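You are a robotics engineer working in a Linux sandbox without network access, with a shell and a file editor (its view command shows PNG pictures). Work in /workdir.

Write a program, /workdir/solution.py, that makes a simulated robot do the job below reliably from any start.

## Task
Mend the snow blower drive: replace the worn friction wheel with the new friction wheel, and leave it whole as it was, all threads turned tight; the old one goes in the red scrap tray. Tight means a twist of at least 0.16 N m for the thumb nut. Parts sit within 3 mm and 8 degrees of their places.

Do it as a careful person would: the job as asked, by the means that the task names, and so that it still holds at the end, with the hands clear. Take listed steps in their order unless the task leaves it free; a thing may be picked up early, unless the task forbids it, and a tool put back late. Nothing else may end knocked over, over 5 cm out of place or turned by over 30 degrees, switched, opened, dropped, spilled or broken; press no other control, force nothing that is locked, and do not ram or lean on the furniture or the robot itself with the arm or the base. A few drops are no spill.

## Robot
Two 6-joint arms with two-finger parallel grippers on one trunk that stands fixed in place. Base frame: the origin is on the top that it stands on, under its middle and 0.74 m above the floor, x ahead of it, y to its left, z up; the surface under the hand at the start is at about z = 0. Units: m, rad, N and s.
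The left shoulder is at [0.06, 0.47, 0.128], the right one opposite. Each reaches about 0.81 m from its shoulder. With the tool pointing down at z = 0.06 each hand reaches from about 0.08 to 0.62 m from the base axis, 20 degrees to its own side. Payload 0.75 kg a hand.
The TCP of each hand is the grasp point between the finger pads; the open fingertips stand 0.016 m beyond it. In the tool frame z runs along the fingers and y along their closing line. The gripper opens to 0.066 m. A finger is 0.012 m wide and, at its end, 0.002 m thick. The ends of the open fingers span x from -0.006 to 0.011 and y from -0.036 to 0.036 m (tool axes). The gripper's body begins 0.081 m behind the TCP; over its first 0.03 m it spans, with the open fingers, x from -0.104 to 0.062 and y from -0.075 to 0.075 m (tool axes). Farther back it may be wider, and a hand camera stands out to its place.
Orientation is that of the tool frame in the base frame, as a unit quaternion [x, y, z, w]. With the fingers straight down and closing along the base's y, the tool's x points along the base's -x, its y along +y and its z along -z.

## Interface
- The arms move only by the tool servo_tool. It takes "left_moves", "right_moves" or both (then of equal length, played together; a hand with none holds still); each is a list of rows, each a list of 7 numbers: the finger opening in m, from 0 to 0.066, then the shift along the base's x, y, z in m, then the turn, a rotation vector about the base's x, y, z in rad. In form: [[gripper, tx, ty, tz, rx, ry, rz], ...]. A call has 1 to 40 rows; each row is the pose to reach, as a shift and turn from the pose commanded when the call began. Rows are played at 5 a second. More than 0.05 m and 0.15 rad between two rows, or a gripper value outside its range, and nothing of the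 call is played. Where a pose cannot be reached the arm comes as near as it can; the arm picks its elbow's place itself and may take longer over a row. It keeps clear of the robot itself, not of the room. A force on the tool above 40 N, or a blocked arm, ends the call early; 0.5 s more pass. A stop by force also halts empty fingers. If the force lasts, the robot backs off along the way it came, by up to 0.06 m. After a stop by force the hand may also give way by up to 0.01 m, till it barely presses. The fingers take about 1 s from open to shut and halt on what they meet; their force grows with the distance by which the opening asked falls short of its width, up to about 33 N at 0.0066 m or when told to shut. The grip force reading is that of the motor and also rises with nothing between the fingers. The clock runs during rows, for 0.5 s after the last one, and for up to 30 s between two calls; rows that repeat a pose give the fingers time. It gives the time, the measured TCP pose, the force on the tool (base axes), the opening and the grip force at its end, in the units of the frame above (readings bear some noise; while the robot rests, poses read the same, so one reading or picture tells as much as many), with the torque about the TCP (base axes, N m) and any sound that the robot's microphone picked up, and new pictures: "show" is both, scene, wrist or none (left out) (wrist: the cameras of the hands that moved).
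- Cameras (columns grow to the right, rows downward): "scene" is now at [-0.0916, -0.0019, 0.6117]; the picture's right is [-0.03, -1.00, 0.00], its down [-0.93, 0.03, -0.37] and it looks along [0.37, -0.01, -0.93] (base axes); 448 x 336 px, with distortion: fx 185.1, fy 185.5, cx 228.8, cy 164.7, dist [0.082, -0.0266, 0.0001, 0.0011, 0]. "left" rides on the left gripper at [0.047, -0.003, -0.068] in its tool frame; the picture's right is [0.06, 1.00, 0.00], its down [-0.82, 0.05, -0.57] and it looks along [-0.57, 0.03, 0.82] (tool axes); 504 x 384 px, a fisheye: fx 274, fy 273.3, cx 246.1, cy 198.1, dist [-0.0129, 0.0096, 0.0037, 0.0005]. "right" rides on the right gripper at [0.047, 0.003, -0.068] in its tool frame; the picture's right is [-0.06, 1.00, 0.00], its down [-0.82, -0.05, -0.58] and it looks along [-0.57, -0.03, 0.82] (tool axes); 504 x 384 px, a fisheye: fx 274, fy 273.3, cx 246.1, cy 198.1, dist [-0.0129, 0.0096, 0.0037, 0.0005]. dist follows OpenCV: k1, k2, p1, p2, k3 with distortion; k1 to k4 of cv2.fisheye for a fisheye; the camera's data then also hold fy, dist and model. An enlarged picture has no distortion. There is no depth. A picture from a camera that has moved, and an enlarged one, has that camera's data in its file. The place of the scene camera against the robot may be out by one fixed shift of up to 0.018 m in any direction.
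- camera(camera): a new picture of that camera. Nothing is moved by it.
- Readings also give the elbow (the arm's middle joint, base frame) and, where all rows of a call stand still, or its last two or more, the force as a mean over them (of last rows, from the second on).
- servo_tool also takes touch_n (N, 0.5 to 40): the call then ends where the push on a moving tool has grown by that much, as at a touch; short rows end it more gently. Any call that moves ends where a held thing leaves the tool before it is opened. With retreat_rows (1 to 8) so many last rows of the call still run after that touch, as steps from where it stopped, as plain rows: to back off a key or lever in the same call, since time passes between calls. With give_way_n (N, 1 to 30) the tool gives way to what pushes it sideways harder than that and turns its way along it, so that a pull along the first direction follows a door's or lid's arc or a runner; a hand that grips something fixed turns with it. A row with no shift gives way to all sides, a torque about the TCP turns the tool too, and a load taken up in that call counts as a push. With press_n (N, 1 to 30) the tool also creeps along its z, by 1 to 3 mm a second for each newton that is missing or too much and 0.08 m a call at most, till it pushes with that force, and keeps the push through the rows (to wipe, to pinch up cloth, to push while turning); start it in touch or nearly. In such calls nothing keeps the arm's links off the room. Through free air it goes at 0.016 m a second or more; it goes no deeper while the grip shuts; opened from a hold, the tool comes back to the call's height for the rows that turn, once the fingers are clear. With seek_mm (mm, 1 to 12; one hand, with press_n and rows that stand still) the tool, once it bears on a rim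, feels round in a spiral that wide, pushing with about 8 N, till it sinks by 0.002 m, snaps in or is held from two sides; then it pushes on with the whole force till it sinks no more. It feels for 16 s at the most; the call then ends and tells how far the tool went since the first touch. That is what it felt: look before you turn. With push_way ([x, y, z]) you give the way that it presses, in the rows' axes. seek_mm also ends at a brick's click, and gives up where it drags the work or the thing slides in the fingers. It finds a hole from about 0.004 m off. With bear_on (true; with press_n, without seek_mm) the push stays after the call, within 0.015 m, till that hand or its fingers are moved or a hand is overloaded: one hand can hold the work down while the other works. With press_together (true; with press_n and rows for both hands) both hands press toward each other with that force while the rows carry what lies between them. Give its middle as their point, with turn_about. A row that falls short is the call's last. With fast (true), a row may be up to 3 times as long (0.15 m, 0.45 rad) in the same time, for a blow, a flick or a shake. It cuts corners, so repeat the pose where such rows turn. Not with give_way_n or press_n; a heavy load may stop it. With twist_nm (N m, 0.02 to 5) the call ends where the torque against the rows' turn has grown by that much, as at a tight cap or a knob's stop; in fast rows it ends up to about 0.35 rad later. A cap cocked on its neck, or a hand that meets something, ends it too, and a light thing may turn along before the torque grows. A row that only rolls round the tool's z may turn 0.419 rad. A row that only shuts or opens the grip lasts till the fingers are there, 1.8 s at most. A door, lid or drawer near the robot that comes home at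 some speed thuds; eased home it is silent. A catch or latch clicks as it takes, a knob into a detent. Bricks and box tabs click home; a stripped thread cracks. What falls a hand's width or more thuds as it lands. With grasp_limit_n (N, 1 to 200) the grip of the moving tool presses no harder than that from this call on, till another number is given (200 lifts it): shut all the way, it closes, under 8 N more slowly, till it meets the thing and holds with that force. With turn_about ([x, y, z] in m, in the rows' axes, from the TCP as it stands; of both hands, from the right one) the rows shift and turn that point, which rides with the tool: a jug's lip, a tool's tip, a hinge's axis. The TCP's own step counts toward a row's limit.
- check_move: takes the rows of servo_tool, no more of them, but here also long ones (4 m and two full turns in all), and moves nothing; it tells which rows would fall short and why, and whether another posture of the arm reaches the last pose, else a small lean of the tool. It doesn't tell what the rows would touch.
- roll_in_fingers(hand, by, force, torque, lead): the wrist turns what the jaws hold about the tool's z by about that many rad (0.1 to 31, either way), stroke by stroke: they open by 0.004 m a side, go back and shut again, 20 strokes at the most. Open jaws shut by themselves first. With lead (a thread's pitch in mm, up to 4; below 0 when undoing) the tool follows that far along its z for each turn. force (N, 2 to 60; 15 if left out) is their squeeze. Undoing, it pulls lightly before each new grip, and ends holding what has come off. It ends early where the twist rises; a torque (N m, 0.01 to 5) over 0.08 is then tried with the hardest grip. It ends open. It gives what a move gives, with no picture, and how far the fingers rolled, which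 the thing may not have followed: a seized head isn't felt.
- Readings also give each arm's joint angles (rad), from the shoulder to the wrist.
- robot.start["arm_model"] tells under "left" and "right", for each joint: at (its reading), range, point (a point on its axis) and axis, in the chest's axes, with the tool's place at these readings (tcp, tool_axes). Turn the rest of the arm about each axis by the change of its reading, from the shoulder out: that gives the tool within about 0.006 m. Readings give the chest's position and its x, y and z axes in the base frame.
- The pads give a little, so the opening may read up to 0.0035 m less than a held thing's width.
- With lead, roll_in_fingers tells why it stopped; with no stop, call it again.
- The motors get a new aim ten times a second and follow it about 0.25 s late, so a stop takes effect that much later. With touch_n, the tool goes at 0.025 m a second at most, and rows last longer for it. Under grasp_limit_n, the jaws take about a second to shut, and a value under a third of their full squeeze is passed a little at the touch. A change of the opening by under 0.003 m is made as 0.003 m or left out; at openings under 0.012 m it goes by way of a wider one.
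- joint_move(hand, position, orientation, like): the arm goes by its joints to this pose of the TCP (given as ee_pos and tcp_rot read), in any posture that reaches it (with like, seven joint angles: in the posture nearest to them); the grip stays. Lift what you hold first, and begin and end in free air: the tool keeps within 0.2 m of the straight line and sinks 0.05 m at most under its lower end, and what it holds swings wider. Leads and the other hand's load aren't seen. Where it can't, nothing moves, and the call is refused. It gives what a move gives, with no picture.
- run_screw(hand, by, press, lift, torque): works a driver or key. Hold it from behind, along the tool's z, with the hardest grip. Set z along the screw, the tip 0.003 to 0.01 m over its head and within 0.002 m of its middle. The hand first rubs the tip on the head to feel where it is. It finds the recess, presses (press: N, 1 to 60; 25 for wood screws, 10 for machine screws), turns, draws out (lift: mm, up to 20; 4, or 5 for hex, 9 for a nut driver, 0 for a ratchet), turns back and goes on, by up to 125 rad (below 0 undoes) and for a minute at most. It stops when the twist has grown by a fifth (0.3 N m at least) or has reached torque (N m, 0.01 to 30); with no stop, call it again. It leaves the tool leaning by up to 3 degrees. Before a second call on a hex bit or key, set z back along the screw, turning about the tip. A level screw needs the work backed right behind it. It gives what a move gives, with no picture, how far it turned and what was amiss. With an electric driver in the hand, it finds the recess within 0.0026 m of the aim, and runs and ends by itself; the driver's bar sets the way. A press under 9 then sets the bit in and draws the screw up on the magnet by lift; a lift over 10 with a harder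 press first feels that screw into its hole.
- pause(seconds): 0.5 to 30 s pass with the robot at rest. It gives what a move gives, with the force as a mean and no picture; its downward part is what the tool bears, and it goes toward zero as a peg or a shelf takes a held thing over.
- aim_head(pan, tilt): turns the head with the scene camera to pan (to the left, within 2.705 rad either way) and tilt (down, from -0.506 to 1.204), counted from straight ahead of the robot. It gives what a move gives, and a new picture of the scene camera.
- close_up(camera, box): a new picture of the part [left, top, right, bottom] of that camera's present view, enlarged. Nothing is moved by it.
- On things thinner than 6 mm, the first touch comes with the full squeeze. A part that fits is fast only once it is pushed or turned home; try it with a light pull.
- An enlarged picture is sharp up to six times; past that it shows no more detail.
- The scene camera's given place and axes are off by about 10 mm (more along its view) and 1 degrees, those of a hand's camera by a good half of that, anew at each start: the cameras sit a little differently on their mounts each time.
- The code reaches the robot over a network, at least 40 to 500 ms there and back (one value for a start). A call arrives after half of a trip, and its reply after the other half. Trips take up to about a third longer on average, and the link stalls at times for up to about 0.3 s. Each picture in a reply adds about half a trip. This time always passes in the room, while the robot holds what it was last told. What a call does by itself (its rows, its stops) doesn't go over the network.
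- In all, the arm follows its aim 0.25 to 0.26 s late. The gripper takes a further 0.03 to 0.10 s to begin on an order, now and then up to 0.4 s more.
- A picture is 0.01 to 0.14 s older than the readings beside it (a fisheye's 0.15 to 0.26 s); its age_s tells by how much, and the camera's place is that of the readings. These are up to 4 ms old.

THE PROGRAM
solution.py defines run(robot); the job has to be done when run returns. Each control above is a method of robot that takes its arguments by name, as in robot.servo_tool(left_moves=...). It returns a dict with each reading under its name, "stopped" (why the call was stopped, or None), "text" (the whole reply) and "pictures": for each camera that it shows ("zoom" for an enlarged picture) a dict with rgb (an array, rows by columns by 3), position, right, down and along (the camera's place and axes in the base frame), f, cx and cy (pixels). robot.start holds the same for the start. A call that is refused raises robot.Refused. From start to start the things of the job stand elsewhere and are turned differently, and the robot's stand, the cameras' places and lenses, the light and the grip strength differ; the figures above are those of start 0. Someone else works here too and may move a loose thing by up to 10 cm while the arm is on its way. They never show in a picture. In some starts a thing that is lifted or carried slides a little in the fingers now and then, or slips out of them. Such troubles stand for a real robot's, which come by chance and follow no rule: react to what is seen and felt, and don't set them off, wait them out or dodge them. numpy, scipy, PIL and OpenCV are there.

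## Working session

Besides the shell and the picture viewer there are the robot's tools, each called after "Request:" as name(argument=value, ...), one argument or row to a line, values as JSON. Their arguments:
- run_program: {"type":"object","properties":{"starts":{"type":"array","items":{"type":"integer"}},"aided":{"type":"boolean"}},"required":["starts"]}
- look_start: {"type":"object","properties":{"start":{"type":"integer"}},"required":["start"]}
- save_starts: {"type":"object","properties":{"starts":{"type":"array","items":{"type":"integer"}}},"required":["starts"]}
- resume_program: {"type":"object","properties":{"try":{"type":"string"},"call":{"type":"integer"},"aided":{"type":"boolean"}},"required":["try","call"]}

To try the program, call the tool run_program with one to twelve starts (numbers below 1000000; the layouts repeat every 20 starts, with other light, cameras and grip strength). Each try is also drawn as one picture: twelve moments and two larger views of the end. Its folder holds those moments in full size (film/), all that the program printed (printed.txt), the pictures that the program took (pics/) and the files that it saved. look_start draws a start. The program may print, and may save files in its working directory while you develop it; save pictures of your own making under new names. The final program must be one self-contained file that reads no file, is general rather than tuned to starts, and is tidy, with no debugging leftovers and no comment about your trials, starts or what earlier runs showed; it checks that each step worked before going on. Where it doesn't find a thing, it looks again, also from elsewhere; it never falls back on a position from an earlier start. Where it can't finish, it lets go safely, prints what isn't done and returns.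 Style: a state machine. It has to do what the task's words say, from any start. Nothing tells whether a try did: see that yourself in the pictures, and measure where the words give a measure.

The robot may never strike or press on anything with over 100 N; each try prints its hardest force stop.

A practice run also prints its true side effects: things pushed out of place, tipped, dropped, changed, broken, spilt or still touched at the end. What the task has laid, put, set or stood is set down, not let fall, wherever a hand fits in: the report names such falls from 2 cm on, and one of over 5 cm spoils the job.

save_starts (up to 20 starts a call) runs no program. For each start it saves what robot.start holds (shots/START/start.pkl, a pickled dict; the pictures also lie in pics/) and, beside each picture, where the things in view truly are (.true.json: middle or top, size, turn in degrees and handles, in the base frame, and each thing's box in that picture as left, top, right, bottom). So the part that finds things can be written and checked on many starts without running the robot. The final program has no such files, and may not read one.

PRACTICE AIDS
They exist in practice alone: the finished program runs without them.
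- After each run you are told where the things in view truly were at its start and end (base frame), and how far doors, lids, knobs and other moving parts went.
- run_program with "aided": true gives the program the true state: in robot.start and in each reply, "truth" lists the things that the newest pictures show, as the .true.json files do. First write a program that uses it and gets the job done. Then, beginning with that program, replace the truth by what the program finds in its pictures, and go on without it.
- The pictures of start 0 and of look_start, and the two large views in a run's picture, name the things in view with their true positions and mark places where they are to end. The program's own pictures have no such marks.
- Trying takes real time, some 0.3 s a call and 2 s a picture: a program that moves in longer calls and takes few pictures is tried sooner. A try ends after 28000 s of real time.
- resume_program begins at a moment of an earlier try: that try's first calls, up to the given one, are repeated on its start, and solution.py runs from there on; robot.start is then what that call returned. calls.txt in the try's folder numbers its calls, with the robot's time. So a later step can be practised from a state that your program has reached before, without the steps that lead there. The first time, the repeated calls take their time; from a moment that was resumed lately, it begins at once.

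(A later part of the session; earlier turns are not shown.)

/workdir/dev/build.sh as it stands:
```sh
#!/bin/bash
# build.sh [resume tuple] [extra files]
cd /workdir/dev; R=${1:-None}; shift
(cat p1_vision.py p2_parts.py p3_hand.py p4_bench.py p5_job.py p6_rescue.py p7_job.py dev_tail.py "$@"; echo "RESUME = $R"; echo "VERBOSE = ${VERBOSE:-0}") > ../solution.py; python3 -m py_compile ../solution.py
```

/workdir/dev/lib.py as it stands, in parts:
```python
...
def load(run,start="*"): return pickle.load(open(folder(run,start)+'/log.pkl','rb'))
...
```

View /workdir/runs/038_start25/film.png

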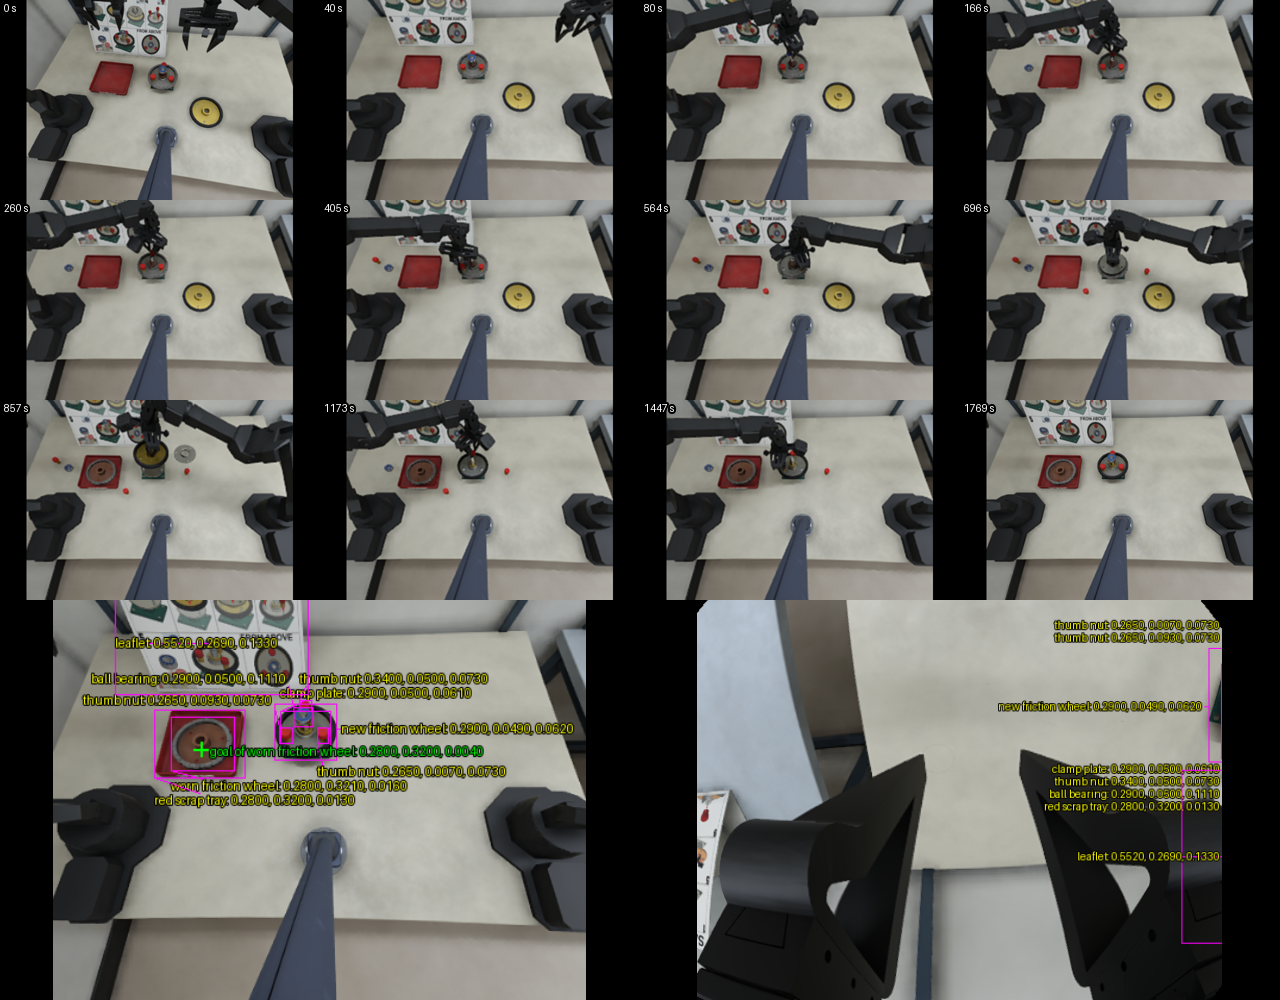

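```bash
cd /workdir/runs; grep -h confirm 038_*/notes.txt | awk '{print $(NF-1)}' | sort -n | head -12 | tr '\n' ' '; echo; grep -h confirm 038_*/notes.txt | awk '{print $NF}' | tr -d '[]' | awk -F, '{print sqrt($1*$1+$2*$2+$3*$3)}' | sort -n | tail -8 | tr '\n' ' '; echo; grep -h -B7 "twist .* left 0 " 038_start2[15]/notes.txt | sed -E 's/F\[[^]]*\] //' | cut -c1-190; cat 038_start25/printed.txt | head; ls 038_start25
```

```text
0.79 0.79 0.82 0.82 0.84 0.84 0.89 0.89 0.89 0.92 0.95 0.95 
1.36015 1.40357 1.51327 1.8412 2.20454 2.30434 2.40208 2.41661 
583 stroke 0.60 miss [-0.0,0.5,-1.3,0.1,0.0,1.0] hd 140 T[0.41,0.02,0.03] w25.2   [([0.34, 0.0, 0.073], 66.0, 0)]
585 stroke 0.29 miss [0.9,-0.5,-0.4,0.0,-0.1,0.5] hd -130 T[-0.03,0.04,-0.04] w25.3   [([0.34, 0.0, 0.073], 66.0, 0)]
586 twist 0.22 left 1 T[0.28,0.08,0.21] w25.3   [([0.34, 0.0, 0.073], -23.0, 0)]
588 stroke 0.00 miss [-1.2,0.7,-0.7,0.3,0.4,0.9] hd -130 T[-0.03,0.01,-0.07] w25.2   [([0.34, 0.0, 0.073], -23.0, 0)]
589 twist -0.31 left 80 T[0.16,0.13,-0.32] w25.2 row 4 (left hand): the torque grew by the amount asked  [([0.34, 0.0, 0.073], -34.0, 0)]
590 twist 0.31 left 76 T[0.07,0.03,0.31] w25.2   [([0.34, 0.0, 0.073], -37.0, 0)]
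591 twist 0.56 left 72 T[0.15,0.11,0.55] w25.3   [([0.34, 0.0, 0.073], -40.0, 0)]
592 twist 0.04 left 0 T[0.0,0.02,0.04] w35.2   [([0.34, 0.0, 0.073], -40.0, 0)]
--
677 stroke 2.64 miss [-0.1,0.1,-2.3,0.3,0.1,0.5] hd -110 T[0.11,0.2,0.08] w25.3   [([0.265, 0.043, 0.075], -171.0, 0)]
679 stroke 2.29 miss [-0.2,-0.8,-2.2,0.0,-0.0,0.6] hd -109 T[0.08,0.17,0.06] w25.5   [([0.265, 0.043, 0.075], 90.0, 0)]
681 stroke 1.94 miss [-0.1,0.4,-2.1,0.3,0.2,0.5] hd -109 T[0.05,0.28,0.06] w25.3   [([0.265, 0.043, 0.074], -10.0, 0)]
683 stroke 1.60 miss [0.7,-0.8,-1.7,0.0,-0.0,0.6] hd -110 T[0.1,0.08,0.03] w25.5   [([0.265, 0.043, 0.074], -110.0, 0)]
685 stroke 1.25 miss [-0.4,-0.4,-1.6,0.1,0.1,0.4] hd -109 T[0.22,-0.01,0.07] w25.3   [([0.265, 0.043, 0.074], 150.0, 0)]
687 stroke 0.90 miss [0.5,0.1,-1.6,0.1,0.1,0.9] hd -109 T[0.24,0.02,0.06] w25.5   [([0.265, 0.043, 0.073], 50.0, 0)]
689 stroke 0.56 miss [0.9,0.2,-1.4,0.1,-0.0,0.7] hd -10 T[-0.01,-0.02,-0.04] w25.3   [([0.265, 0.043, 0.073], 50.0, 0)]
690 twist 0.09 left 0 T[0.23,0.11,0.08] w25.3   [([0.265, 0.043, 0.073], -49.0, 0)]
692 stroke 0.21 miss [-0.4,-0.5,-1.2,0.0,0.1,0.5] hd -10 T[-0.04,0.01,-0.08] w25.2   [([0.265, 0.043, 0.073], -49.0, 0)]
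693 twist -0.37 left 42 T[0.13,-0.16,-0.37] w25.3 row 12 (left hand): the torque grew by the amount asked  [([0.265, 0.043, 0.073], -106.0, 0)]
694 twist 0.30 left 39 T[0.08,0.05,0.3] w25.3   [([0.265, 0.043, 0.073], -109.0, 0)]
695 twist 0.42 left 34 T[0.02,-0.06,0.42] w25.3   [([0.265, 0.043, 0.073], -111.0, 0)]
696 twist 0.02 left 0 T[-0.01,-0.03,0.02] w35.2   [([0.265, 0.043, 0.073], -111.0, 0)]
--
783 stroke 0.90 miss [0.1,0.8,-1.2,0.1,-0.1,1.1] hd 11 T[0.05,0.06,0.09] w25.5   [([0.265, -0.043, 0.073], 120.0, 0)]
785 stroke 0.56 miss [-0.3,-0.7,-1.4,-0.3,0.1,0.9] hd 110 T[0.1,-0.03,-0.09] w25.3   [([0.265, -0.043, 0.073], 120.0, 0)]
786 twist 0.04 left 1 T[-0.23,-0.12,0.04] w25.3   [([0.265, -0.043, 0.073], 21.0, 0)]
788 stroke 0.21 miss [-0.1,0.5,-1.2,0.0,-0.0,1.4] hd 110 T[0.1,-0.03,-0.07] w25.5   [([0.265, -0.043, 0.073], 21.0, 0)]
789 twist -0.32 left 33 T[-0.01,-0.06,-0.32] w25.5 row 14 (right hand): the torque grew by the amount asked  [([0.265, -0.043, 0.073], -45.0, 0)]
790 twist 0.35 left 29 T[-0.06,0.05,0.35] w25.5   [([0.265, -0.043, 0.073], -48.0, 0)]
791 twist 0.43 left 25 T[-0.02,0.07,0.43] w25.5   [([0.265, -0.043, 0.073], -52.0, 0)]
792 twist 0.01 left 0 T[-0.02,0.05,0.01] w35.5   [([0.265, -0.043, 0.073], -52.0, 0)]
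--
608 stroke 2.10 miss [-0.4,0.9,-0.1,0.0,0.1,1.2] hd 143 T[0.17,0.11,0.07] w25.3   [([0.34, 0.05, 0.075], -133.0, 0)]
610 stroke 1.80 miss [0.2,0.4,-0.6,-0.2,0.0,1.0] hd 144 T[0.33,0.13,0.1] w25.5   [([0.34, 0.05, 0.074], 142.0, 0)]
612 stroke 1.50 miss [0.0,0.5,-0.1,0.1,-0.0,1.1] hd 143 T[0.26,0.23,0.06] w25.5   [([0.34, 0.05, 0.074], 57.0, 0)]
614 stroke 1.20 miss [0.4,-0.4,-0.8,-0.1,0.0,0.9] hd 143 T[0.18,0.21,0.04] w25.3   [([0.34, 0.05, 0.074], -28.0, 0)]
616 stroke 0.90 miss [0.2,-0.3,-0.6,-0.2,0.0,1.1] hd 143 T[0.23,0.23,0.09] w25.3   [([0.34, 0.05, 0.074], -114.0, 0)]
618 stroke 0.61 miss [0.0,0.5,-0.4,0.0,0.1,0.8] hd 143 T[0.24,0.21,0.1] w25.3   [([0.34, 0.05, 0.073], 161.0, 0)]
620 stroke 0.31 miss [-0.2,0.1,-0.7,0.0,0.1,0.9] hd -131 T[-0.22,-0.21,-0.06] w25.5   [([0.34, 0.05, 0.073], 161.0, 0)]
621 twist 0.07 left 0 T[0.09,0.1,0.07] w25.5   [([0.34, 0.05, 0.073], 76.0, 0)]
623 stroke 0.01 miss [0.7,-0.7,-0.8,-0.3,-0.0,1.1] hd -131 T[0.07,0.09,-0.07] w25.5   [([0.34, 0.05, 0.073], 76.0, 0)]
624 twist -0.34 left 64 T[-0.18,-0.1,-0.34] w25.5 row 6 (left hand): the torque grew by the amount asked  [([0.34, 0.05, 0.073], 54.0, 0)]
625 twist 0.31 left 61 T[-0.25,-0.09,0.31] w25.5   [([0.34, 0.05, 0.073], 51.0, 0)]
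626 twist 0.43 left 56 T[-0.04,-0.06,0.43] w25.3   [([0.34, 0.05, 0.073], 47.0, 0)]
627 twist 0.06 left 0 T[-0.01,-0.01,0.06] w35.2   [([0.34, 0.05, 0.073], 47.0, 0)]
--
699 stroke 2.64 miss [0.2,0.4,-0.4,0.1,-0.0,1.1] hd -111 T[0.12,0.36,0.09] w25.3   [([0.265, 0.093, 0.075], -158.0, 0)]
701 stroke 2.29 miss [-0.8,-0.5,-0.6,-0.0,0.1,0.5] hd -110 T[0.02,0.33,0.07] w25.3   [([0.265, 0.093, 0.075], 102.0, 0)]
703 stroke 1.94 miss [0.0,-0.7,-1.0,-0.2,-0.1,0.9] hd -110 T[-0.03,0.22,0.03] w25.5   [([0.265, 0.093, 0.075], 3.0, 0)]
705 stroke 1.60 miss [-1.0,0.4,-1.5,0.2,0.3,0.6] hd -110 T[-0.08,0.24,0.1] w25.3   [([0.265, 0.093, 0.074], -97.0, 0)]
707 stroke 1.25 miss [1.2,0.7,-0.5,0.2,0.2,1.1] hd -110 T[0.06,0.34,0.06] w25.3   [([0.265, 0.093, 0.074], 165.0, 0)]
709 stroke 0.90 miss [0.8,-1.7,-0.9,-0.4,-0.0,0.9] hd -111 T[-0.02,0.23,0.05] w25.3   [([0.265, 0.093, 0.073], 65.0, 0)]
711 stroke 0.56 miss [-0.4,0.2,-2.3,0.1,-0.0,0.7] hd -11 T[0.08,0.09,-0.02] w25.3   [([0.265, 0.093, 0.073], 65.0, 0)]
712 twist 0.05 left 0 T[0.02,0.15,0.05] w25.3   [([0.265, 0.093, 0.073], -35.0, 0)]
714 stroke 0.21 miss [0.3,0.4,-1.9,0.1,0.1,0.6] hd -11 T[0.12,-0.03,-0.06] w25.5   [([0.265, 0.093, 0.073], -35.0, 0)]
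715 twist -0.21 left 17 T[-0.08,0.09,-0.21] w25.5 row 17 (left hand): the torque grew by the amount asked  [([0.265, 0.093, 0.073], -118.0, 0)]
716 twist 0.32 left 14 T[0.03,0.01,0.32] w25.5   [([0.265, 0.093, 0.073], -121.0, 0)]
717 twist 0.48 left 9 T[-0.02,0.1,0.48] w25.5   [([0.265, 0.093, 0.073], -124.0, 0)]
718 twist 0.04 left 0 T[-0.03,-0.01,0.04] w35.4   [([0.265, 0.093, 0.073], -124.0, 0)]
--
795 stroke 2.64 miss [0.9,0.3,-0.5,0.1,-0.0,0.9] hd 10 T[0.16,-0.02,0.05] w25.3   [([0.265, 0.007, 0.075], -151.0, 0)]
797 stroke 2.29 miss [-0.1,-0.3,-1.4,-0.1,-0.1,1.1] hd 10 T[-0.34,-0.01,0.09] w25.3   [([0.265, 0.007, 0.075], 108.0, 0)]
799 stroke 1.94 miss [0.1,-1.3,-0.8,-0.2,0.2,0.8] hd 10 T[-0.45,-0.17,0.08] w25.5   [([0.265, 0.007, 0.074], 9.0, 0)]
801 stroke 1.60 miss [-0.5,-0.2,-0.5,-0.2,-0.1,1.0] hd 9 T[-0.53,0.05,0.03] w25.3   [([0.265, 0.007, 0.074], -90.0, 0)]
803 stroke 1.25 miss [0.5,1.0,-0.7,0.1,-0.2,0.7] hd 10 T[-0.26,0.11,0.05] w25.5   [([0.265, 0.007, 0.074], 170.0, 0)]
805 stroke 0.90 miss [0.1,0.3,-0.7,-0.0,0.0,1.0] hd 10 T[-0.22,0.1,0.05] w25.3   [([0.265, 0.007, 0.073], 72.0, 0)]
807 stroke 0.56 miss [0.4,0.5,0.1,0.2,-0.0,1.0] hd 109 T[0.07,-0.06,-0.03] w25.3   [([0.265, 0.007, 0.073], 72.0, 0)]
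808 twist 0.06 left 0 T[-0.14,-0.01,0.05] w25.3   [([0.265, 0.007, 0.073], -28.0, 0)]
810 stroke 0.21 miss [-0.2,0.9,-0.4,-0.2,-0.1,0.7] hd 109 T[0.04,0.01,-0.07] w25.5   [([0.265, 0.007, 0.073], -28.0, 0)]
811 twist -0.33 left 33 T[0.09,0.02,-0.33] w25.5 row 14 (right hand): the torque grew by the amount asked  [([0.265, 0.007, 0.073], -94.0, 0)]
812 twist 0.26 left 30 T[0.15,0.12,0.26] w25.5   [([0.265, 0.007, 0.073], -97.0, 0)]
813 twist 0.48 left 26 T[0.02,-0.04,0.48] w25.5   [([0.265, 0.007, 0.073], -100.0, 0)]
814 twist 0.05 left 0 T[-0.04,-0.03,0.05] w35.4   [([0.265, 0.007, 0.073], -100.0, 0)]
While trying to put the clamp plate on: the clamp plate slipped out of the fingers.
    463 servo<move<rise<fetch<take<mount_disc
The new friction wheel is on, the drive is whole and tight, and the worn wheel is in the scrap tray.
0:SURVEY 29:PULL_BEARIN 65:UNDO_NUTS 158:UNDO_NUTS 234:UNDO_NUTS 317:UNDO_NUTS 317:LIFT_PLATE 353:SCRAP_WHEEL 394:FIT_WHEEL 449:FIT_PLATE 463:RECOVER 466:SEARCH 468:RECOVER 469:FIT_PLATE 514:SCREW_NUTS 555:SCREW_NUTS 627:SCREW_NUTS 659:SCREW_NUTS 718:SCREW_NUTS 752:SCREW_NUTS 814:SCREW_NUTS 814:FIT_BEARING 856:PUSH_BEARIN 872:INSPECT wall 734
calls.txt
film
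film.png
log.pkl
notes.txt
pics
printed.txt
solution.py
state_0.pkl
state_158.pkl
state_234.pkl
state_29.pkl
state_317.pkl
state_353.pkl
state_394.pkl
state_449.pkl
state_463.pkl
state_466.pkl
state_468.pkl
state_469.pkl
state_514.pkl
state_555.pkl
state_627.pkl
state_65.pkl
state_659.pkl
state_718.pkl
state_752.pkl
state_814.pkl
state_856.pkl
state_872.pkl
views.pkl
```

```bash
cd /workdir/dev; ./final.sh; cp ../solution.py final_v1.py
```

```text
1869 ../solution.py
unused: ['fit_bearing', 'fit_plate', 'fit_wheel', 'give_up', 'inspect', 'lift_plate', 'pull_bearing', 'push_bearing', 'recover', 'retrieve', 'scrap_wheel', 'screw_nuts', 'survey', 'undo_nuts']
ends {'hand'}
```

Request:
run_program(
  starts=[44,46,47,48,49,50,52,53,54,55,56,57],
)

```text
start 44: the program ran to its end; ended at 1628 s after 850 calls; force stops 0; side effects: none; picture: runs/039_start44/film.png
truly, at the start (base frame, m): new friction wheel middle [0.192, -0.284, 0.012], turned -155.0 degrees; clamp plate middle [0.24, 0.0, 0.061], turned -90.0 degrees; thumb nut middle [0.29, 0.0, 0.073], turned -90.0 degrees; thumb nut middle [0.215, 0.043, 0.073], turned -90.0 degrees; thumb nut middle [0.215, -0.043, 0.073], turned -90.0 degrees; ball bearing middle [0.24, 0.0, 0.111], turned -90.0 degrees; worn friction wheel middle [0.24, 0.0, 0.062], turned -90.0 degrees; scrap top [0.23, 0.27, 0.004], turned -90.0 degrees; leaflet middle [0.463, 0.149, 0.133], turned -88.0 degrees; red scrap tray middle [0.23, 0.27, 0.013], turned -90.0 degrees
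truly, at the end (base frame, m): new friction wheel middle [0.24, 0.0, 0.062], turned -90.0 degrees; clamp plate middle [0.24, 0.0, 0.061], turned -90.0 degrees; thumb nut middle [0.29, 0.0, 0.073], turned -124.0 degrees; thumb nut middle [0.215, 0.043, 0.073], turned -116.0 degrees; thumb nut middle [0.215, -0.043, 0.073], turned -97.0 degrees; ball bearing middle [0.24, 0.0, 0.111], turned -80.0 degrees; worn friction wheel middle [0.231, 0.27, 0.016], turned -110.0 degrees; scrap top [0.23, 0.27, 0.004], turned -90.0 degrees; red scrap tray middle [0.23, 0.27, 0.013], turned -90.0 degrees; leaflet middle [0.463, 0.149, 0.133], turned -88.0 degrees
While trying to put the bearing on: the bearing has moved.
The new friction wheel is on, the drive is whole and tight, and the worn wheel is in the scrap tray.

start 46: the program ran to its end; ended at 1548 s after 895 calls; force stops 0; side effects: none; picture: runs/039_start46/film.png
truly, at the start (base frame, m): new friction wheel middle [0.193, -0.207, 0.012], turned -52.0 degrees; clamp plate middle [0.24, 0.0, 0.061], turned -90.0 degrees; thumb nut middle [0.29, 0.0, 0.073], turned -90.0 degrees; thumb nut middle [0.215, 0.043, 0.073], turned -90.0 degrees; thumb nut middle [0.215, -0.043, 0.073], turned -90.0 degrees; ball bearing middle [0.24, 0.0, 0.111], turned -90.0 degrees; worn friction wheel middle [0.24, 0.0, 0.062], turned -90.0 degrees; scrap top [0.23, 0.27, 0.004], turned -90.0 degrees; leaflet middle [0.483, 0.251, 0.133], turned -86.0 degrees; red scrap tray middle [0.23, 0.27, 0.013], turned -90.0 degrees
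truly, at the end (base frame, m): new friction wheel middle [0.239, 0.0, 0.062], turned -90.0 degrees; clamp plate middle [0.24, 0.001, 0.061], turned -90.0 degrees; thumb nut middle [0.29, 0.0, 0.073], turned -148.0 degrees; thumb nut middle [0.215, 0.043, 0.073], turned -32.0 degrees; thumb nut middle [0.215, -0.043, 0.073], turned -109.0 degrees; ball bearing middle [0.24, 0.0, 0.111], turned -88.0 degrees; worn friction wheel middle [0.23, 0.273, 0.016], turned -85.0 degrees; scrap top [0.23, 0.27, 0.004], turned -90.0 degrees; red scrap tray middle [0.23, 0.27, 0.013], turned -90.0 degrees; leaflet middle [0.483, 0.251, 0.133], turned -86.0 degrees
The new friction wheel is on, the drive is whole and tight, and the worn wheel is in the scrap tray.

start 47: the program ran to its end; ended at 1658 s after 980 calls; force stops 0; side effects: none; picture: runs/039_start47/film.png
truly, at the start (base frame, m): new friction wheel middle [0.236, -0.288, 0.012], turned 33.0 degrees; clamp plate middle [0.29, 0.0, 0.061], turned -90.0 degrees; thumb nut middle [0.34, 0.0, 0.073], turned -90.0 degrees; thumb nut middle [0.265, 0.043, 0.073], turned -90.0 degrees; thumb nut middle [0.265, -0.043, 0.073], turned -90.0 degrees; ball bearing middle [0.29, 0.0, 0.111], turned -90.0 degrees; worn friction wheel middle [0.29, 0.0, 0.062], turned -90.0 degrees; scrap top [0.28, 0.27, 0.004], turned -90.0 degrees; leaflet middle [0.507, 0.214, 0.133], turned -86.0 degrees; red scrap tray middle [0.28, 0.27, 0.013], turned -90.0 degrees
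truly, at the end (base frame, m): new friction wheel middle [0.291, 0.0, 0.062], turned 30.0 degrees; clamp plate middle [0.291, 0.0, 0.061], turned -90.0 degrees; thumb nut middle [0.34, 0.0, 0.073], turned -115.0 degrees; thumb nut middle [0.265, 0.043, 0.073], turned -120.0 degrees; thumb nut middle [0.265, -0.043, 0.073], turned -119.0 degrees; ball bearing middle [0.29, 0.0, 0.111], turned -86.0 degrees; worn friction wheel middle [0.278, 0.265, 0.016], turned -122.0 degrees; scrap top [0.28, 0.27, 0.004], turned -90.0 degrees; red scrap tray middle [0.28, 0.27, 0.013], turned -90.0 degrees; leaflet middle [0.507, 0.214, 0.133], turned -86.0 degrees
While trying to put the new wheel on: the new wheel has moved.
While trying to screw the thumb nuts on tight: the fingers missed the thumb nut.
The new friction wheel is on, the drive is whole and tight, and the worn wheel is in the scrap tray.

start 48: the program ran to its end; ended at 1505 s after 870 calls; force stops 0; side effects: none; picture: runs/039_start48/film.png
truly, at the start (base frame, m): new friction wheel middle [0.335, -0.183, 0.012], turned -32.0 degrees; clamp plate middle [0.19, -0.05, 0.061], turned -90.0 degrees; thumb nut middle [0.24, -0.05, 0.073], turned -90.0 degrees; thumb nut middle [0.165, -0.007, 0.073], turned -90.0 degrees; thumb nut middle [0.165, -0.093, 0.073], turned -90.0 degrees; ball bearing middle [0.19, -0.05, 0.111], turned -90.0 degrees; worn friction wheel middle [0.19, -0.05, 0.062], turned -90.0 degrees; scrap top [0.18, 0.22, 0.004], turned -90.0 degrees; leaflet middle [0.425, 0.247, 0.133], turned -81.0 degrees; red scrap tray middle [0.18, 0.22, 0.013], turned -90.0 degrees
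truly, at the end (base frame, m): new friction wheel middle [0.19, -0.05, 0.062], turned 31.0 degrees; clamp plate middle [0.19, -0.051, 0.061], turned -90.0 degrees; thumb nut middle [0.24, -0.05, 0.073], turned 124.0 degrees; thumb nut middle [0.165, -0.007, 0.073], turned -33.0 degrees; thumb nut middle [0.165, -0.093, 0.073], turned -114.0 degrees; ball bearing middle [0.19, -0.05, 0.111], turned -88.0 degrees; worn friction wheel middle [0.18, 0.22, 0.016], turned -179.0 degrees; scrap top [0.18, 0.22, 0.004], turned -90.0 degrees; leaflet middle [0.425, 0.247, 0.133], turned -81.0 degrees; red scrap tray middle [0.18, 0.22, 0.013], turned -90.0 degrees
The new friction wheel is on, the drive is whole and tight, and the worn wheel is in the scrap tray.

start 49: the program ran to its end; ended at 1611 s after 921 calls; force stops 0; side effects: none; picture: runs/039_start49/film.png
truly, at the start (base frame, m): new friction wheel middle [0.207, -0.291, 0.012], turned -125.0 degrees; clamp plate middle [0.29, 0.05, 0.061], turned -90.0 degrees; thumb nut middle [0.34, 0.05, 0.073], turned -90.0 degrees; thumb nut middle [0.265, 0.093, 0.073], turned -90.0 degrees; thumb nut middle [0.265, 0.007, 0.073], turned -90.0 degrees; ball bearing middle [0.29, 0.05, 0.111], turned -90.0 degrees; worn friction wheel middle [0.29, 0.05, 0.062], turned -90.0 degrees; scrap top [0.28, 0.32, 0.004], turned -90.0 degrees; red scrap tray middle [0.28, 0.32, 0.013], turned -90.0 degrees; leaflet middle [0.54, 0.29, 0.133], turned -89.0 degrees
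truly, at the end (base frame, m): new friction wheel middle [0.29, 0.049, 0.062], turned 31.0 degrees; clamp plate middle [0.29, 0.049, 0.061], turned 31.0 degrees; thumb nut middle [0.34, 0.05, 0.073], turned 25.0 degrees; thumb nut middle [0.265, 0.093, 0.073], turned -116.0 degrees; thumb nut middle [0.265, 0.007, 0.073], turned -72.0 degrees; ball bearing middle [0.29, 0.05, 0.111], turned -89.0 degrees; worn friction wheel middle [0.278, 0.318, 0.016], turned -111.0 degrees; scrap top [0.28, 0.32, 0.004], turned -90.0 degrees; red scrap tray middle [0.28, 0.32, 0.013], turned -90.0 degrees; leaflet middle [0.54, 0.29, 0.133], turned -89.0 degrees
While trying to put the worn wheel in the scrap tray: something lies in the tray.
The new friction wheel is on, the drive is whole and tight, and the worn wheel is in the scrap tray.

start 50: the program ran to its end; ended at 1593 s after 864 calls; force stops 0; side effects: none; picture: runs/039_start50/film.png
truly, at the start (base frame, m): new friction wheel middle [0.088, -0.245, 0.012], turned 174.0 degrees; clamp plate middle [0.24, 0.0, 0.061], turned -90.0 degrees; thumb nut middle [0.29, 0.0, 0.073], turned -90.0 degrees; thumb nut middle [0.215, 0.043, 0.073], turned -90.0 degrees; thumb nut middle [0.215, -0.043, 0.073], turned -90.0 degrees; ball bearing middle [0.24, 0.0, 0.111], turned -90.0 degrees; worn friction wheel middle [0.24, 0.0, 0.062], turned -90.0 degrees; scrap top [0.23, 0.27, 0.004], turned -90.0 degrees; leaflet middle [0.478, 0.259, 0.133], turned -87.0 degrees; red scrap tray middle [0.23, 0.27, 0.013], turned -90.0 degrees
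truly, at the end (base frame, m): new friction wheel middle [0.24, 0.0, 0.062], turned 149.0 degrees; clamp plate middle [0.24, 0.0, 0.061], turned -90.0 degrees; thumb nut middle [0.29, 0.0, 0.073], turned -177.0 degrees; thumb nut middle [0.215, 0.043, 0.073], turned -114.0 degrees; thumb nut middle [0.215, -0.043, 0.073], turned -99.0 degrees; ball bearing middle [0.24, 0.0, 0.111], turned -90.0 degrees; worn friction wheel middle [0.232, 0.273, 0.016], turned -99.0 degrees; scrap top [0.23, 0.27, 0.004], turned -90.0 degrees; leaflet middle [0.478, 0.259, 0.133], turned -87.0 degrees; red scrap tray middle [0.23, 0.27, 0.013], turned -90.0 degrees
The new friction wheel is on, the drive is whole and tight, and the worn wheel is in the scrap tray.

start 52: the program ran to its end; ended at 1525 s after 864 calls; force stops 0; side effects: none; picture: runs/039_start52/film.png
truly, at the start (base frame, m): new friction wheel middle [0.222, -0.208, 0.012], turned 115.0 degrees; clamp plate middle [0.34, -0.05, 0.061], turned -90.0 degrees; thumb nut middle [0.39, -0.05, 0.073], turned -90.0 degrees; thumb nut middle [0.315, -0.007, 0.073], turned -90.0 degrees; thumb nut middle [0.315, -0.093, 0.073], turned -90.0 degrees; ball bearing middle [0.34, -0.05, 0.111], turned -90.0 degrees; worn friction wheel middle [0.34, -0.05, 0.062], turned -90.0 degrees; scrap top [0.33, 0.22, 0.004], turned -90.0 degrees; red scrap tray middle [0.33, 0.22, 0.013], turned -90.0 degrees; leaflet middle [0.585, 0.123, 0.133], turned -97.0 degrees
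truly, at the end (base frame, m): new friction wheel middle [0.34, -0.051, 0.062], turned 150.0 degrees; clamp plate middle [0.34, -0.051, 0.061], turned -90.0 degrees; thumb nut middle [0.39, -0.05, 0.073], turned -98.0 degrees; thumb nut middle [0.315, -0.007, 0.073], turned -174.0 degrees; thumb nut middle [0.315, -0.093, 0.073], turned -108.0 degrees; ball bearing middle [0.34, -0.05, 0.111], turned -89.0 degrees; worn friction wheel middle [0.331, 0.219, 0.016], turned -71.0 degrees; scrap top [0.33, 0.22, 0.004], turned -90.0 degrees; red scrap tray middle [0.33, 0.22, 0.013], turned -90.0 degrees
The new friction wheel is on, the drive is whole and tight, and the worn wheel is in the scrap tray.

start 53: the program ran to its end; ended at 1595 s after 895 calls; force stops 0; side effects: none; picture: runs/039_start53/film.png
truly, at the start (base frame, m): new friction wheel middle [0.235, -0.223, 0.012], turned -36.0 degrees; clamp plate middle [0.29, 0.05, 0.061], turned -90.0 degrees; thumb nut middle [0.34, 0.05, 0.073], turned -90.0 degrees; thumb nut middle [0.265, 0.093, 0.073], turned -90.0 degrees; thumb nut middle [0.265, 0.007, 0.073], turned -90.0 degrees; ball bearing middle [0.29, 0.05, 0.111], turned -90.0 degrees; worn friction wheel middle [0.29, 0.05, 0.062], turned -90.0 degrees; scrap top [0.28, 0.32, 0.004], turned -90.0 degrees; red scrap tray middle [0.28, 0.32, 0.013], turned -90.0 degrees; leaflet middle [0.532, 0.342, 0.133], turned -80.0 degrees
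truly, at the end (base frame, m): new friction wheel middle [0.29, 0.05, 0.062], turned 150.0 degrees; clamp plate middle [0.29, 0.049, 0.061], turned -90.0 degrees; thumb nut middle [0.34, 0.05, 0.073], turned -6.0 degrees; thumb nut middle [0.265, 0.093, 0.073], turned -130.0 degrees; thumb nut middle [0.265, 0.007, 0.073], turned -169.0 degrees; ball bearing middle [0.29, 0.05, 0.111], turned -86.0 degrees; worn friction wheel middle [0.279, 0.318, 0.016], turned -101.0 degrees; scrap top [0.28, 0.32, 0.004], turned -90.0 degrees; red scrap tray middle [0.28, 0.32, 0.013], turned -90.0 degrees; leaflet middle [0.532, 0.342, 0.133], turned -80.0 degrees
The new friction wheel is on, the drive is whole and tight, and the worn wheel is in the scrap tray.

start 54: the program ran to its end; ended at 1628 s after 898 calls; force stops 0; side effects: none; picture: runs/039_start54/film.png
truly, at the start (base frame, m): new friction wheel middle [0.279, -0.272, 0.012], turned -32.0 degrees; clamp plate middle [0.29, -0.05, 0.061], turned -90.0 degrees; thumb nut middle [0.34, -0.05, 0.073], turned -90.0 degrees; thumb nut middle [0.265, -0.007, 0.073], turned -90.0 degrees; thumb nut middle [0.265, -0.093, 0.073], turned -90.0 degrees; ball bearing middle [0.29, -0.05, 0.111], turned -90.0 degrees; worn friction wheel middle [0.29, -0.05, 0.062], turned -90.0 degrees; scrap top [0.28, 0.22, 0.004], turned -90.0 degrees; leaflet middle [0.524, 0.121, 0.133], turned -93.0 degrees; red scrap tray middle [0.28, 0.22, 0.013], turned -90.0 degrees
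truly, at the end (base frame, m): new friction wheel middle [0.29, -0.05, 0.062], turned 31.0 degrees; clamp plate middle [0.29, -0.05, 0.061], turned -90.0 degrees; thumb nut middle [0.34, -0.05, 0.073], turned -103.0 degrees; thumb nut middle [0.265, -0.007, 0.073], turned -158.0 degrees; thumb nut middle [0.265, -0.093, 0.073], turned -111.0 degrees; ball bearing middle [0.29, -0.05, 0.111], turned -91.0 degrees; worn friction wheel middle [0.28, 0.222, 0.016], turned 41.0 degrees; scrap top [0.28, 0.22, 0.004], turned -90.0 degrees; red scrap tray middle [0.28, 0.22, 0.013], turned -90.0 degrees
While trying to put the clamp plate on: the clamp plate slipped out of the fingers.
While trying to put the clamp plate on: the clamp plate has moved.
While trying to screw the thumb nuts on tight: the thumb nut slipped out of the fingers.
The new friction wheel is on, the drive is whole and tight, and the worn wheel is in the scrap tray.

start 55: the program ran to its end; ended at 1726 s after 870 calls; force stops 0; side effects: none; picture: runs/039_start55/film.png
truly, at the start (base frame, m): new friction wheel middle [0.137, -0.295, 0.012], turned -136.0 degrees; clamp plate middle [0.29, 0.05, 0.061], turned -90.0 degrees; thumb nut middle [0.34, 0.05, 0.073], turned -90.0 degrees; thumb nut middle [0.265, 0.093, 0.073], turned -90.0 degrees; thumb nut middle [0.265, 0.007, 0.073], turned -90.0 degrees; ball bearing middle [0.29, 0.05, 0.111], turned -90.0 degrees; worn friction wheel middle [0.29, 0.05, 0.062], turned -90.0 degrees; scrap top [0.28, 0.32, 0.004], turned -90.0 degrees; red scrap tray middle [0.28, 0.32, 0.013], turned -90.0 degrees; leaflet middle [0.511, 0.388, 0.133], turned -93.0 degrees
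truly, at the end (base frame, m): new friction wheel middle [0.29, 0.05, 0.062], turned 31.0 degrees; clamp plate middle [0.29, 0.049, 0.061], turned -89.0 degrees; thumb nut middle [0.34, 0.05, 0.073], turned 26.0 degrees; thumb nut middle [0.265, 0.093, 0.073], turned -137.0 degrees; thumb nut middle [0.265, 0.007, 0.073], turned -96.0 degrees; ball bearing middle [0.29, 0.05, 0.111], turned -89.0 degrees; worn friction wheel middle [0.281, 0.32, 0.016], turned -129.0 degrees; scrap top [0.28, 0.32, 0.004], turned -90.0 degrees; leaflet middle [0.511, 0.388, 0.133], turned -93.0 degrees; red scrap tray middle [0.28, 0.32, 0.013], turned -90.0 degrees
The new friction wheel is on, the drive is whole and tight, and the worn wheel is in the scrap tray.

start 56: the program ran to its end; ended at 1577 s after 826 calls; force stops 5, the hardest at 46 N; side effects: none; picture: runs/039_start56/film.png
truly, at the start (base frame, m): new friction wheel middle [0.101, -0.247, 0.012], turned -57.0 degrees; clamp plate middle [0.19, -0.05, 0.061], turned -90.0 degrees; thumb nut middle [0.24, -0.05, 0.073], turned -90.0 degrees; thumb nut middle [0.165, -0.007, 0.073], turned -90.0 degrees; thumb nut middle [0.165, -0.093, 0.073], turned -90.0 degrees; ball bearing middle [0.19, -0.05, 0.111], turned -90.0 degrees; worn friction wheel middle [0.19, -0.05, 0.062], turned -90.0 degrees; scrap top [0.18, 0.22, 0.004], turned -90.0 degrees; red scrap tray middle [0.18, 0.22, 0.013], turned -90.0 degrees; leaflet middle [0.428, 0.287, 0.133], turned -83.0 degrees
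truly, at the end (base frame, m): new friction wheel middle [0.19, -0.05, 0.062], turned -91.0 degrees; clamp plate middle [0.19, -0.049, 0.061], turned -90.0 degrees; thumb nut middle [0.24, -0.05, 0.073], turned 99.0 degrees; thumb nut middle [0.165, -0.007, 0.073], turned -53.0 degrees; thumb nut middle [0.165, -0.093, 0.073], turned -125.0 degrees; ball bearing middle [0.245, -0.214, 0.006], turned -111.0 degrees; worn friction wheel middle [0.179, 0.222, 0.016], turned -140.0 degrees; scrap top [0.18, 0.22, 0.004], turned -90.0 degrees; leaflet middle [0.428, 0.287, 0.133], turned -83.0 degrees; red scrap tray middle [0.18, 0.22, 0.013], turned -90.0 degrees
While trying to put the bearing on: the right hand was stopped on its way: stopped in row 4 (right hand): the arm was blocked (hand on something outside); the commanded pose is now the measured one.
While trying to put the bearing on: the right hand was stopped on its way: stopped in row 2 (right hand): the force on the tool passed its limit at 41 N (the readings are from after the stop); the commanded pose is now the measured one.
While trying to put the bearing on: the right hand was stopped on its way: stopped in row 2 (right hand): the force on the tool passed its limit at 46 N (the readings are from after the stop); the commanded pose is now the measured one.
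While trying to put the bearing on: the right hand was stopped on its way: stopped in row 3 (right hand): the force on the tool passed its limit at 44 N (the readings are from after the stop); the commanded pose is now the measured one.
While trying to put the bearing on: the right hand was stopped on its way: stopped in row 3 (right hand): the force on the tool passed its limit at 42 N (the readings are from after the stop); the commanded pose is now the measured one.
While trying to put the bearing on: the right hand was stopped on its way: stopped in row 3 (right hand): the force on the tool passed its limit at 42 N (the readings are from after the stop); the commanded pose is now the measured one.
Not done: put the bearing on; push the bearing home; check the whole.

start 57: the program ran to its end; ended at 1449 s after 852 calls; force stops 0; side effects: none; picture: runs/039_start57/film.png
truly, at the start (base frame, m): new friction wheel middle [0.209, -0.265, 0.012], turned 104.0 degrees; clamp plate middle [0.19, -0.05, 0.061], turned -90.0 degrees; thumb nut middle [0.24, -0.05, 0.073], turned -90.0 degrees; thumb nut middle [0.165, -0.007, 0.073], turned -90.0 degrees; thumb nut middle [0.165, -0.093, 0.073], turned -90.0 degrees; ball bearing middle [0.19, -0.05, 0.111], turned -90.0 degrees; worn friction wheel middle [0.19, -0.05, 0.062], turned -90.0 degrees; scrap top [0.18, 0.22, 0.004], turned -90.0 degrees; leaflet middle [0.391, 0.236, 0.133], turned -91.0 degrees; red scrap tray middle [0.18, 0.22, 0.013], turned -90.0 degrees
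truly, at the end (base frame, m): new friction wheel middle [0.19, -0.05, 0.062], turned 30.0 degrees; clamp plate middle [0.19, -0.05, 0.061], turned -91.0 degrees; thumb nut middle [0.24, -0.05, 0.073], turned -129.0 degrees; thumb nut middle [0.165, -0.007, 0.073], turned -85.0 degrees; thumb nut middle [0.165, -0.093, 0.073], turned -157.0 degrees; ball bearing middle [0.19, -0.05, 0.111], turned -89.0 degrees; worn friction wheel middle [0.178, 0.219, 0.016], turned -131.0 degrees; scrap top [0.18, 0.22, 0.004], turned -90.0 degrees; leaflet middle [0.391, 0.236, 0.133], turned -91.0 degrees; red scrap tray middle [0.18, 0.22, 0.013], turned -90.0 degrees
The new friction wheel is on, the drive is whole and tight, and the worn wheel is in the scrap tray.
```

View /workdir/runs/039_start56/film.png

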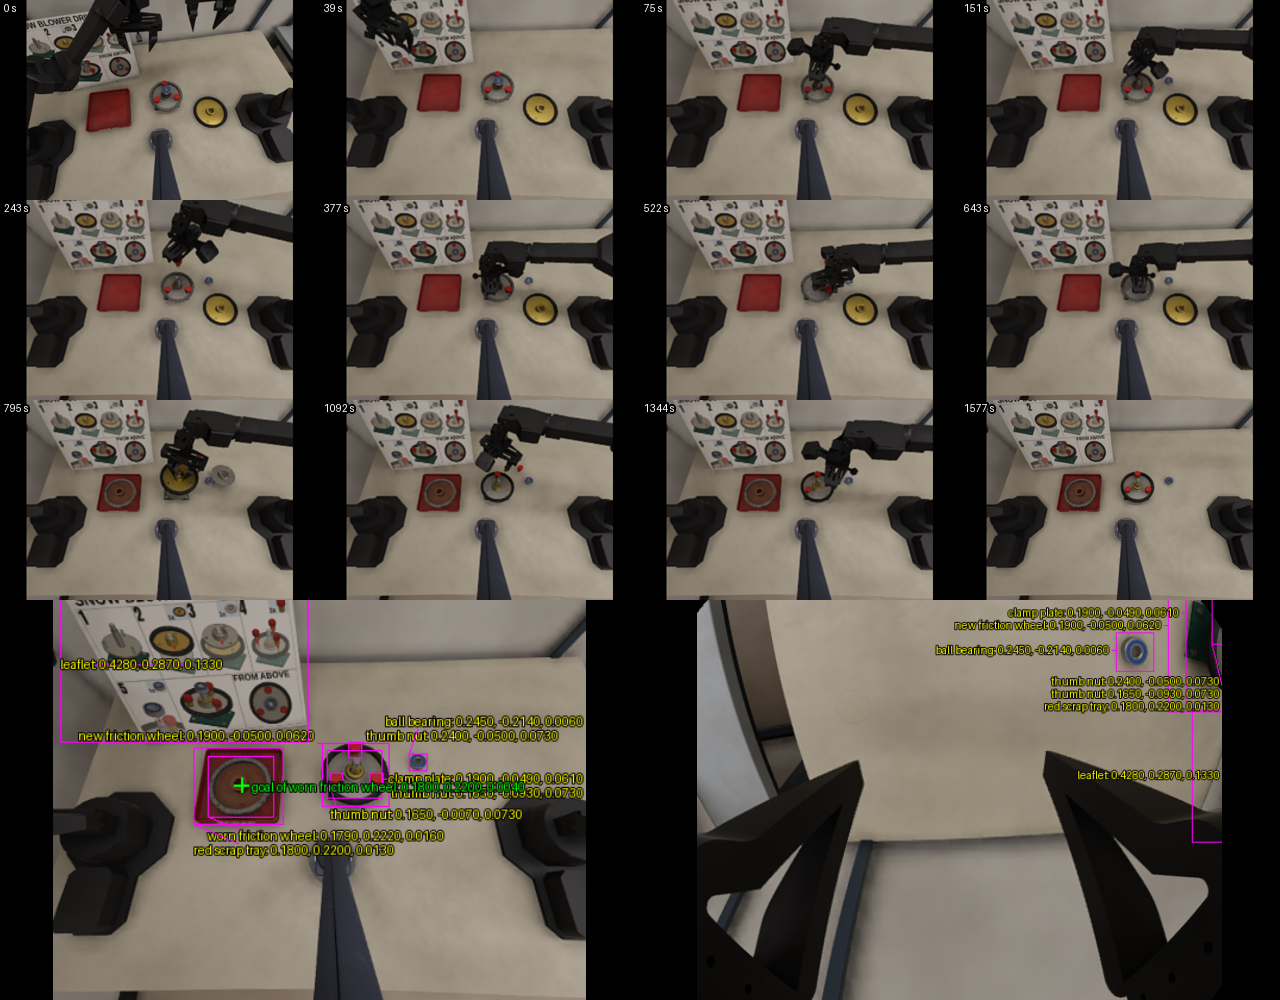

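```bash
cd /workdir/runs/039_start56; ls; ls pics | tail -12; tail -62 calls.txt | cut -c1-220
```

```text
calls.txt
film
film.png
pics
printed.txt
solution.py
762_right.json
762_right.png
769_right.json
769_right.png
773_right.json
773_right.png
779_right.json
779_right.png
793_right.json
793_right.png
795_right.json
795_right.png
765 1453.7 s servo_tool
766 1456.2 s servo_tool
767 1458.7 s servo_tool
768 1461.3 s servo_tool
769 1463.8 s servo_tool
770 1466.3 s servo_tool
771 1468.8 s servo_tool
772 1471.5 s servo_tool
773 1474.0 s servo_tool
774 1476.7 s servo_tool
775 1479.2 s servo_tool
776 1482.0 s servo_tool
777 1484.6 s servo_tool
778 1486.3 s servo_tool
779 1491.0 s servo_tool
780 1493.9 s servo_tool
781 1495.6 s servo_tool
782 1500.7 s servo_tool
783 1502.0 s servo_tool
784 1504.9 s servo_tool
785 1506.7 s servo_tool
786 1508.1 s servo_tool
787 1509.4 s servo_tool
788 1510.7 s servo_tool
789 1513.1 s servo_tool
790 1515.4 s servo_tool
791 1517.1 s servo_tool
792 1518.8 s servo_tool
793 1520.5 s servo_tool
794 1521.9 s servo_tool
795 1523.0 s servo_tool
796 1525.7 s servo_tool
797 1527.4 s servo_tool
798 1529.2 s servo_tool
799 1530.9 s servo_tool
800 1531.9 s servo_tool
801 1533.0 s servo_tool
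802 1535.5 s servo_tool
803 1537.3 s servo_tool
804 1539.1 s servo_tool
805 1540.2 s servo_tool
806 1541.3 s servo_tool
807 1543.8 s servo_tool
808 1545.6 s servo_tool
809 1547.3 s servo_tool
810 1548.4 s servo_tool
811 1549.6 s servo_tool
812 1552.1 s servo_tool
813 1553.9 s servo_tool
814 1555.6 s servo_tool
815 1556.9 s servo_tool
816 1558.0 s servo_tool
817 1560.5 s servo_tool
818 1562.4 s servo_tool
819 1564.1 s servo_tool
820 1565.4 s servo_tool
821 1566.5 s servo_tool
822 1569.4 s servo_tool
823 1571.7 s servo_tool
824 1574.4 s servo_tool
825 1575.5 s servo_tool
826 1576.6 s servo_tool
```

```bash
cd /workdir/runs/039_start56; python3 - <<'E'
import json,cv2,numpy as np,glob
ims=[]
fs=sorted(glob.glob('pics/*.png'),key=lambda f:int(f.split('/')[1].split('_')[0]))[-4:]
for f in fs:
    j=json.load(open(f[:-3]+'json')); print(f,{k:np.round(j[k],3).tolist() for k in('position','right','down','along')})
    ims.append(cv2.imread(f))
cv2.imwrite('/workdir/pics/m.png',np.vstack([np.hstack(ims[:2]),np.hstack(ims[2:])]))
E
ls film; head -3 calls.txt; grep -c . calls.txt; grep -v servo calls.txt | tail -3
```

```text
pics/773_right.png {'position': [0.149, -0.138, 0.239], 'right': [-0.929, 0.366, -0.047], 'down': [0.276, 0.774, 0.569], 'along': [0.245, 0.516, -0.821]}
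pics/779_right.png {'position': [0.149, -0.136, 0.186], 'right': [-0.926, 0.374, -0.049], 'down': [0.288, 0.785, 0.549], 'along': [0.244, 0.494, -0.834]}
pics/793_right.png {'position': [0.18, -0.138, 0.225], 'right': [-0.945, -0.327, -0.014], 'down': [-0.28, 0.786, 0.551], 'along': [-0.169, 0.525, -0.834]}
pics/795_right.png {'position': [0.18, -0.139, 0.192], 'right': [-0.946, -0.323, -0.025], 'down': [-0.282, 0.782, 0.557], 'along': [-0.16, 0.534, -0.83]}
00_0s.png
01_39s.png
02_75s.png
03_151s.png
04_243s.png
05_377s.png
06_522s.png
07_643s.png
08_795s.png
09_1092s.png
10_1344s.png
11_1577s.png
1 2.2 s servo_tool
2 4.0 s servo_tool
3 5.9 s servo_tool
826
716 1350.2 s camera
730 1372.2 s camera
732 1374.3 s camera
```

View /workdir/pics/m.png

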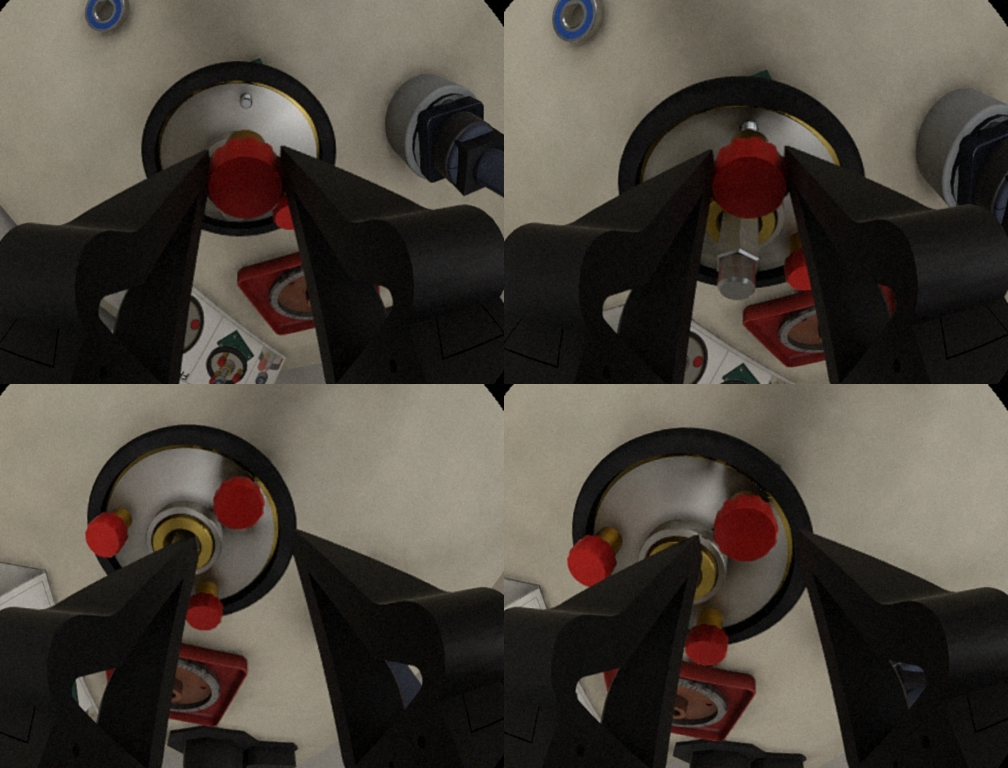

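```bash
cd /workdir/dev; ./build.sh None; cat devtools.py
```

```text
import pickle, time, glob, sys, numpy as np, cv2
np.set_printoptions(precision=4,suppress=True,linewidth=170)
class Rec:
    def __init__(s,robot):
        s.r=robot; s.log=[('start',{},robot.start)]; s.start=robot.start; s.Refused=robot.Refused; s.n=0
    def __getattr__(s,n):
        if n.startswith('__'): raise AttributeError(n)
        def f(**k):
            t=time.time(); o=getattr(s.r,n)(**k); o['wall']=time.time()-t
            s.log.append((n,k,o)); s.n+=1
            return o
        return f
    def save(s): pickle.dump(s.log,open('log.pkl','wb'))
def extra(o):
    keys=('time','left_','right_','chest','head pan','right joints allow','left joints allow')
    return [l for l in o['text'].split('\n') if not l.startswith(keys)]
def overlay(S,view,shape,T,others=(),fit=None):
    im=view.rgb[...,::-1].copy(); e=S['seen_edges'](view,shape,T,others)
    hit=np.ones(len(e),bool)
    if fit is not None: e,hit=fit.edges,fit.hit
    for u,h in zip(view.project(S['carry'](T,e['at'])),hit): cv2.circle(im,tuple(np.round(u*16).astype(int)),11,(0,255,0) if h else (255,0,255),-1,cv2.LINE_AA,4)
    return im
```

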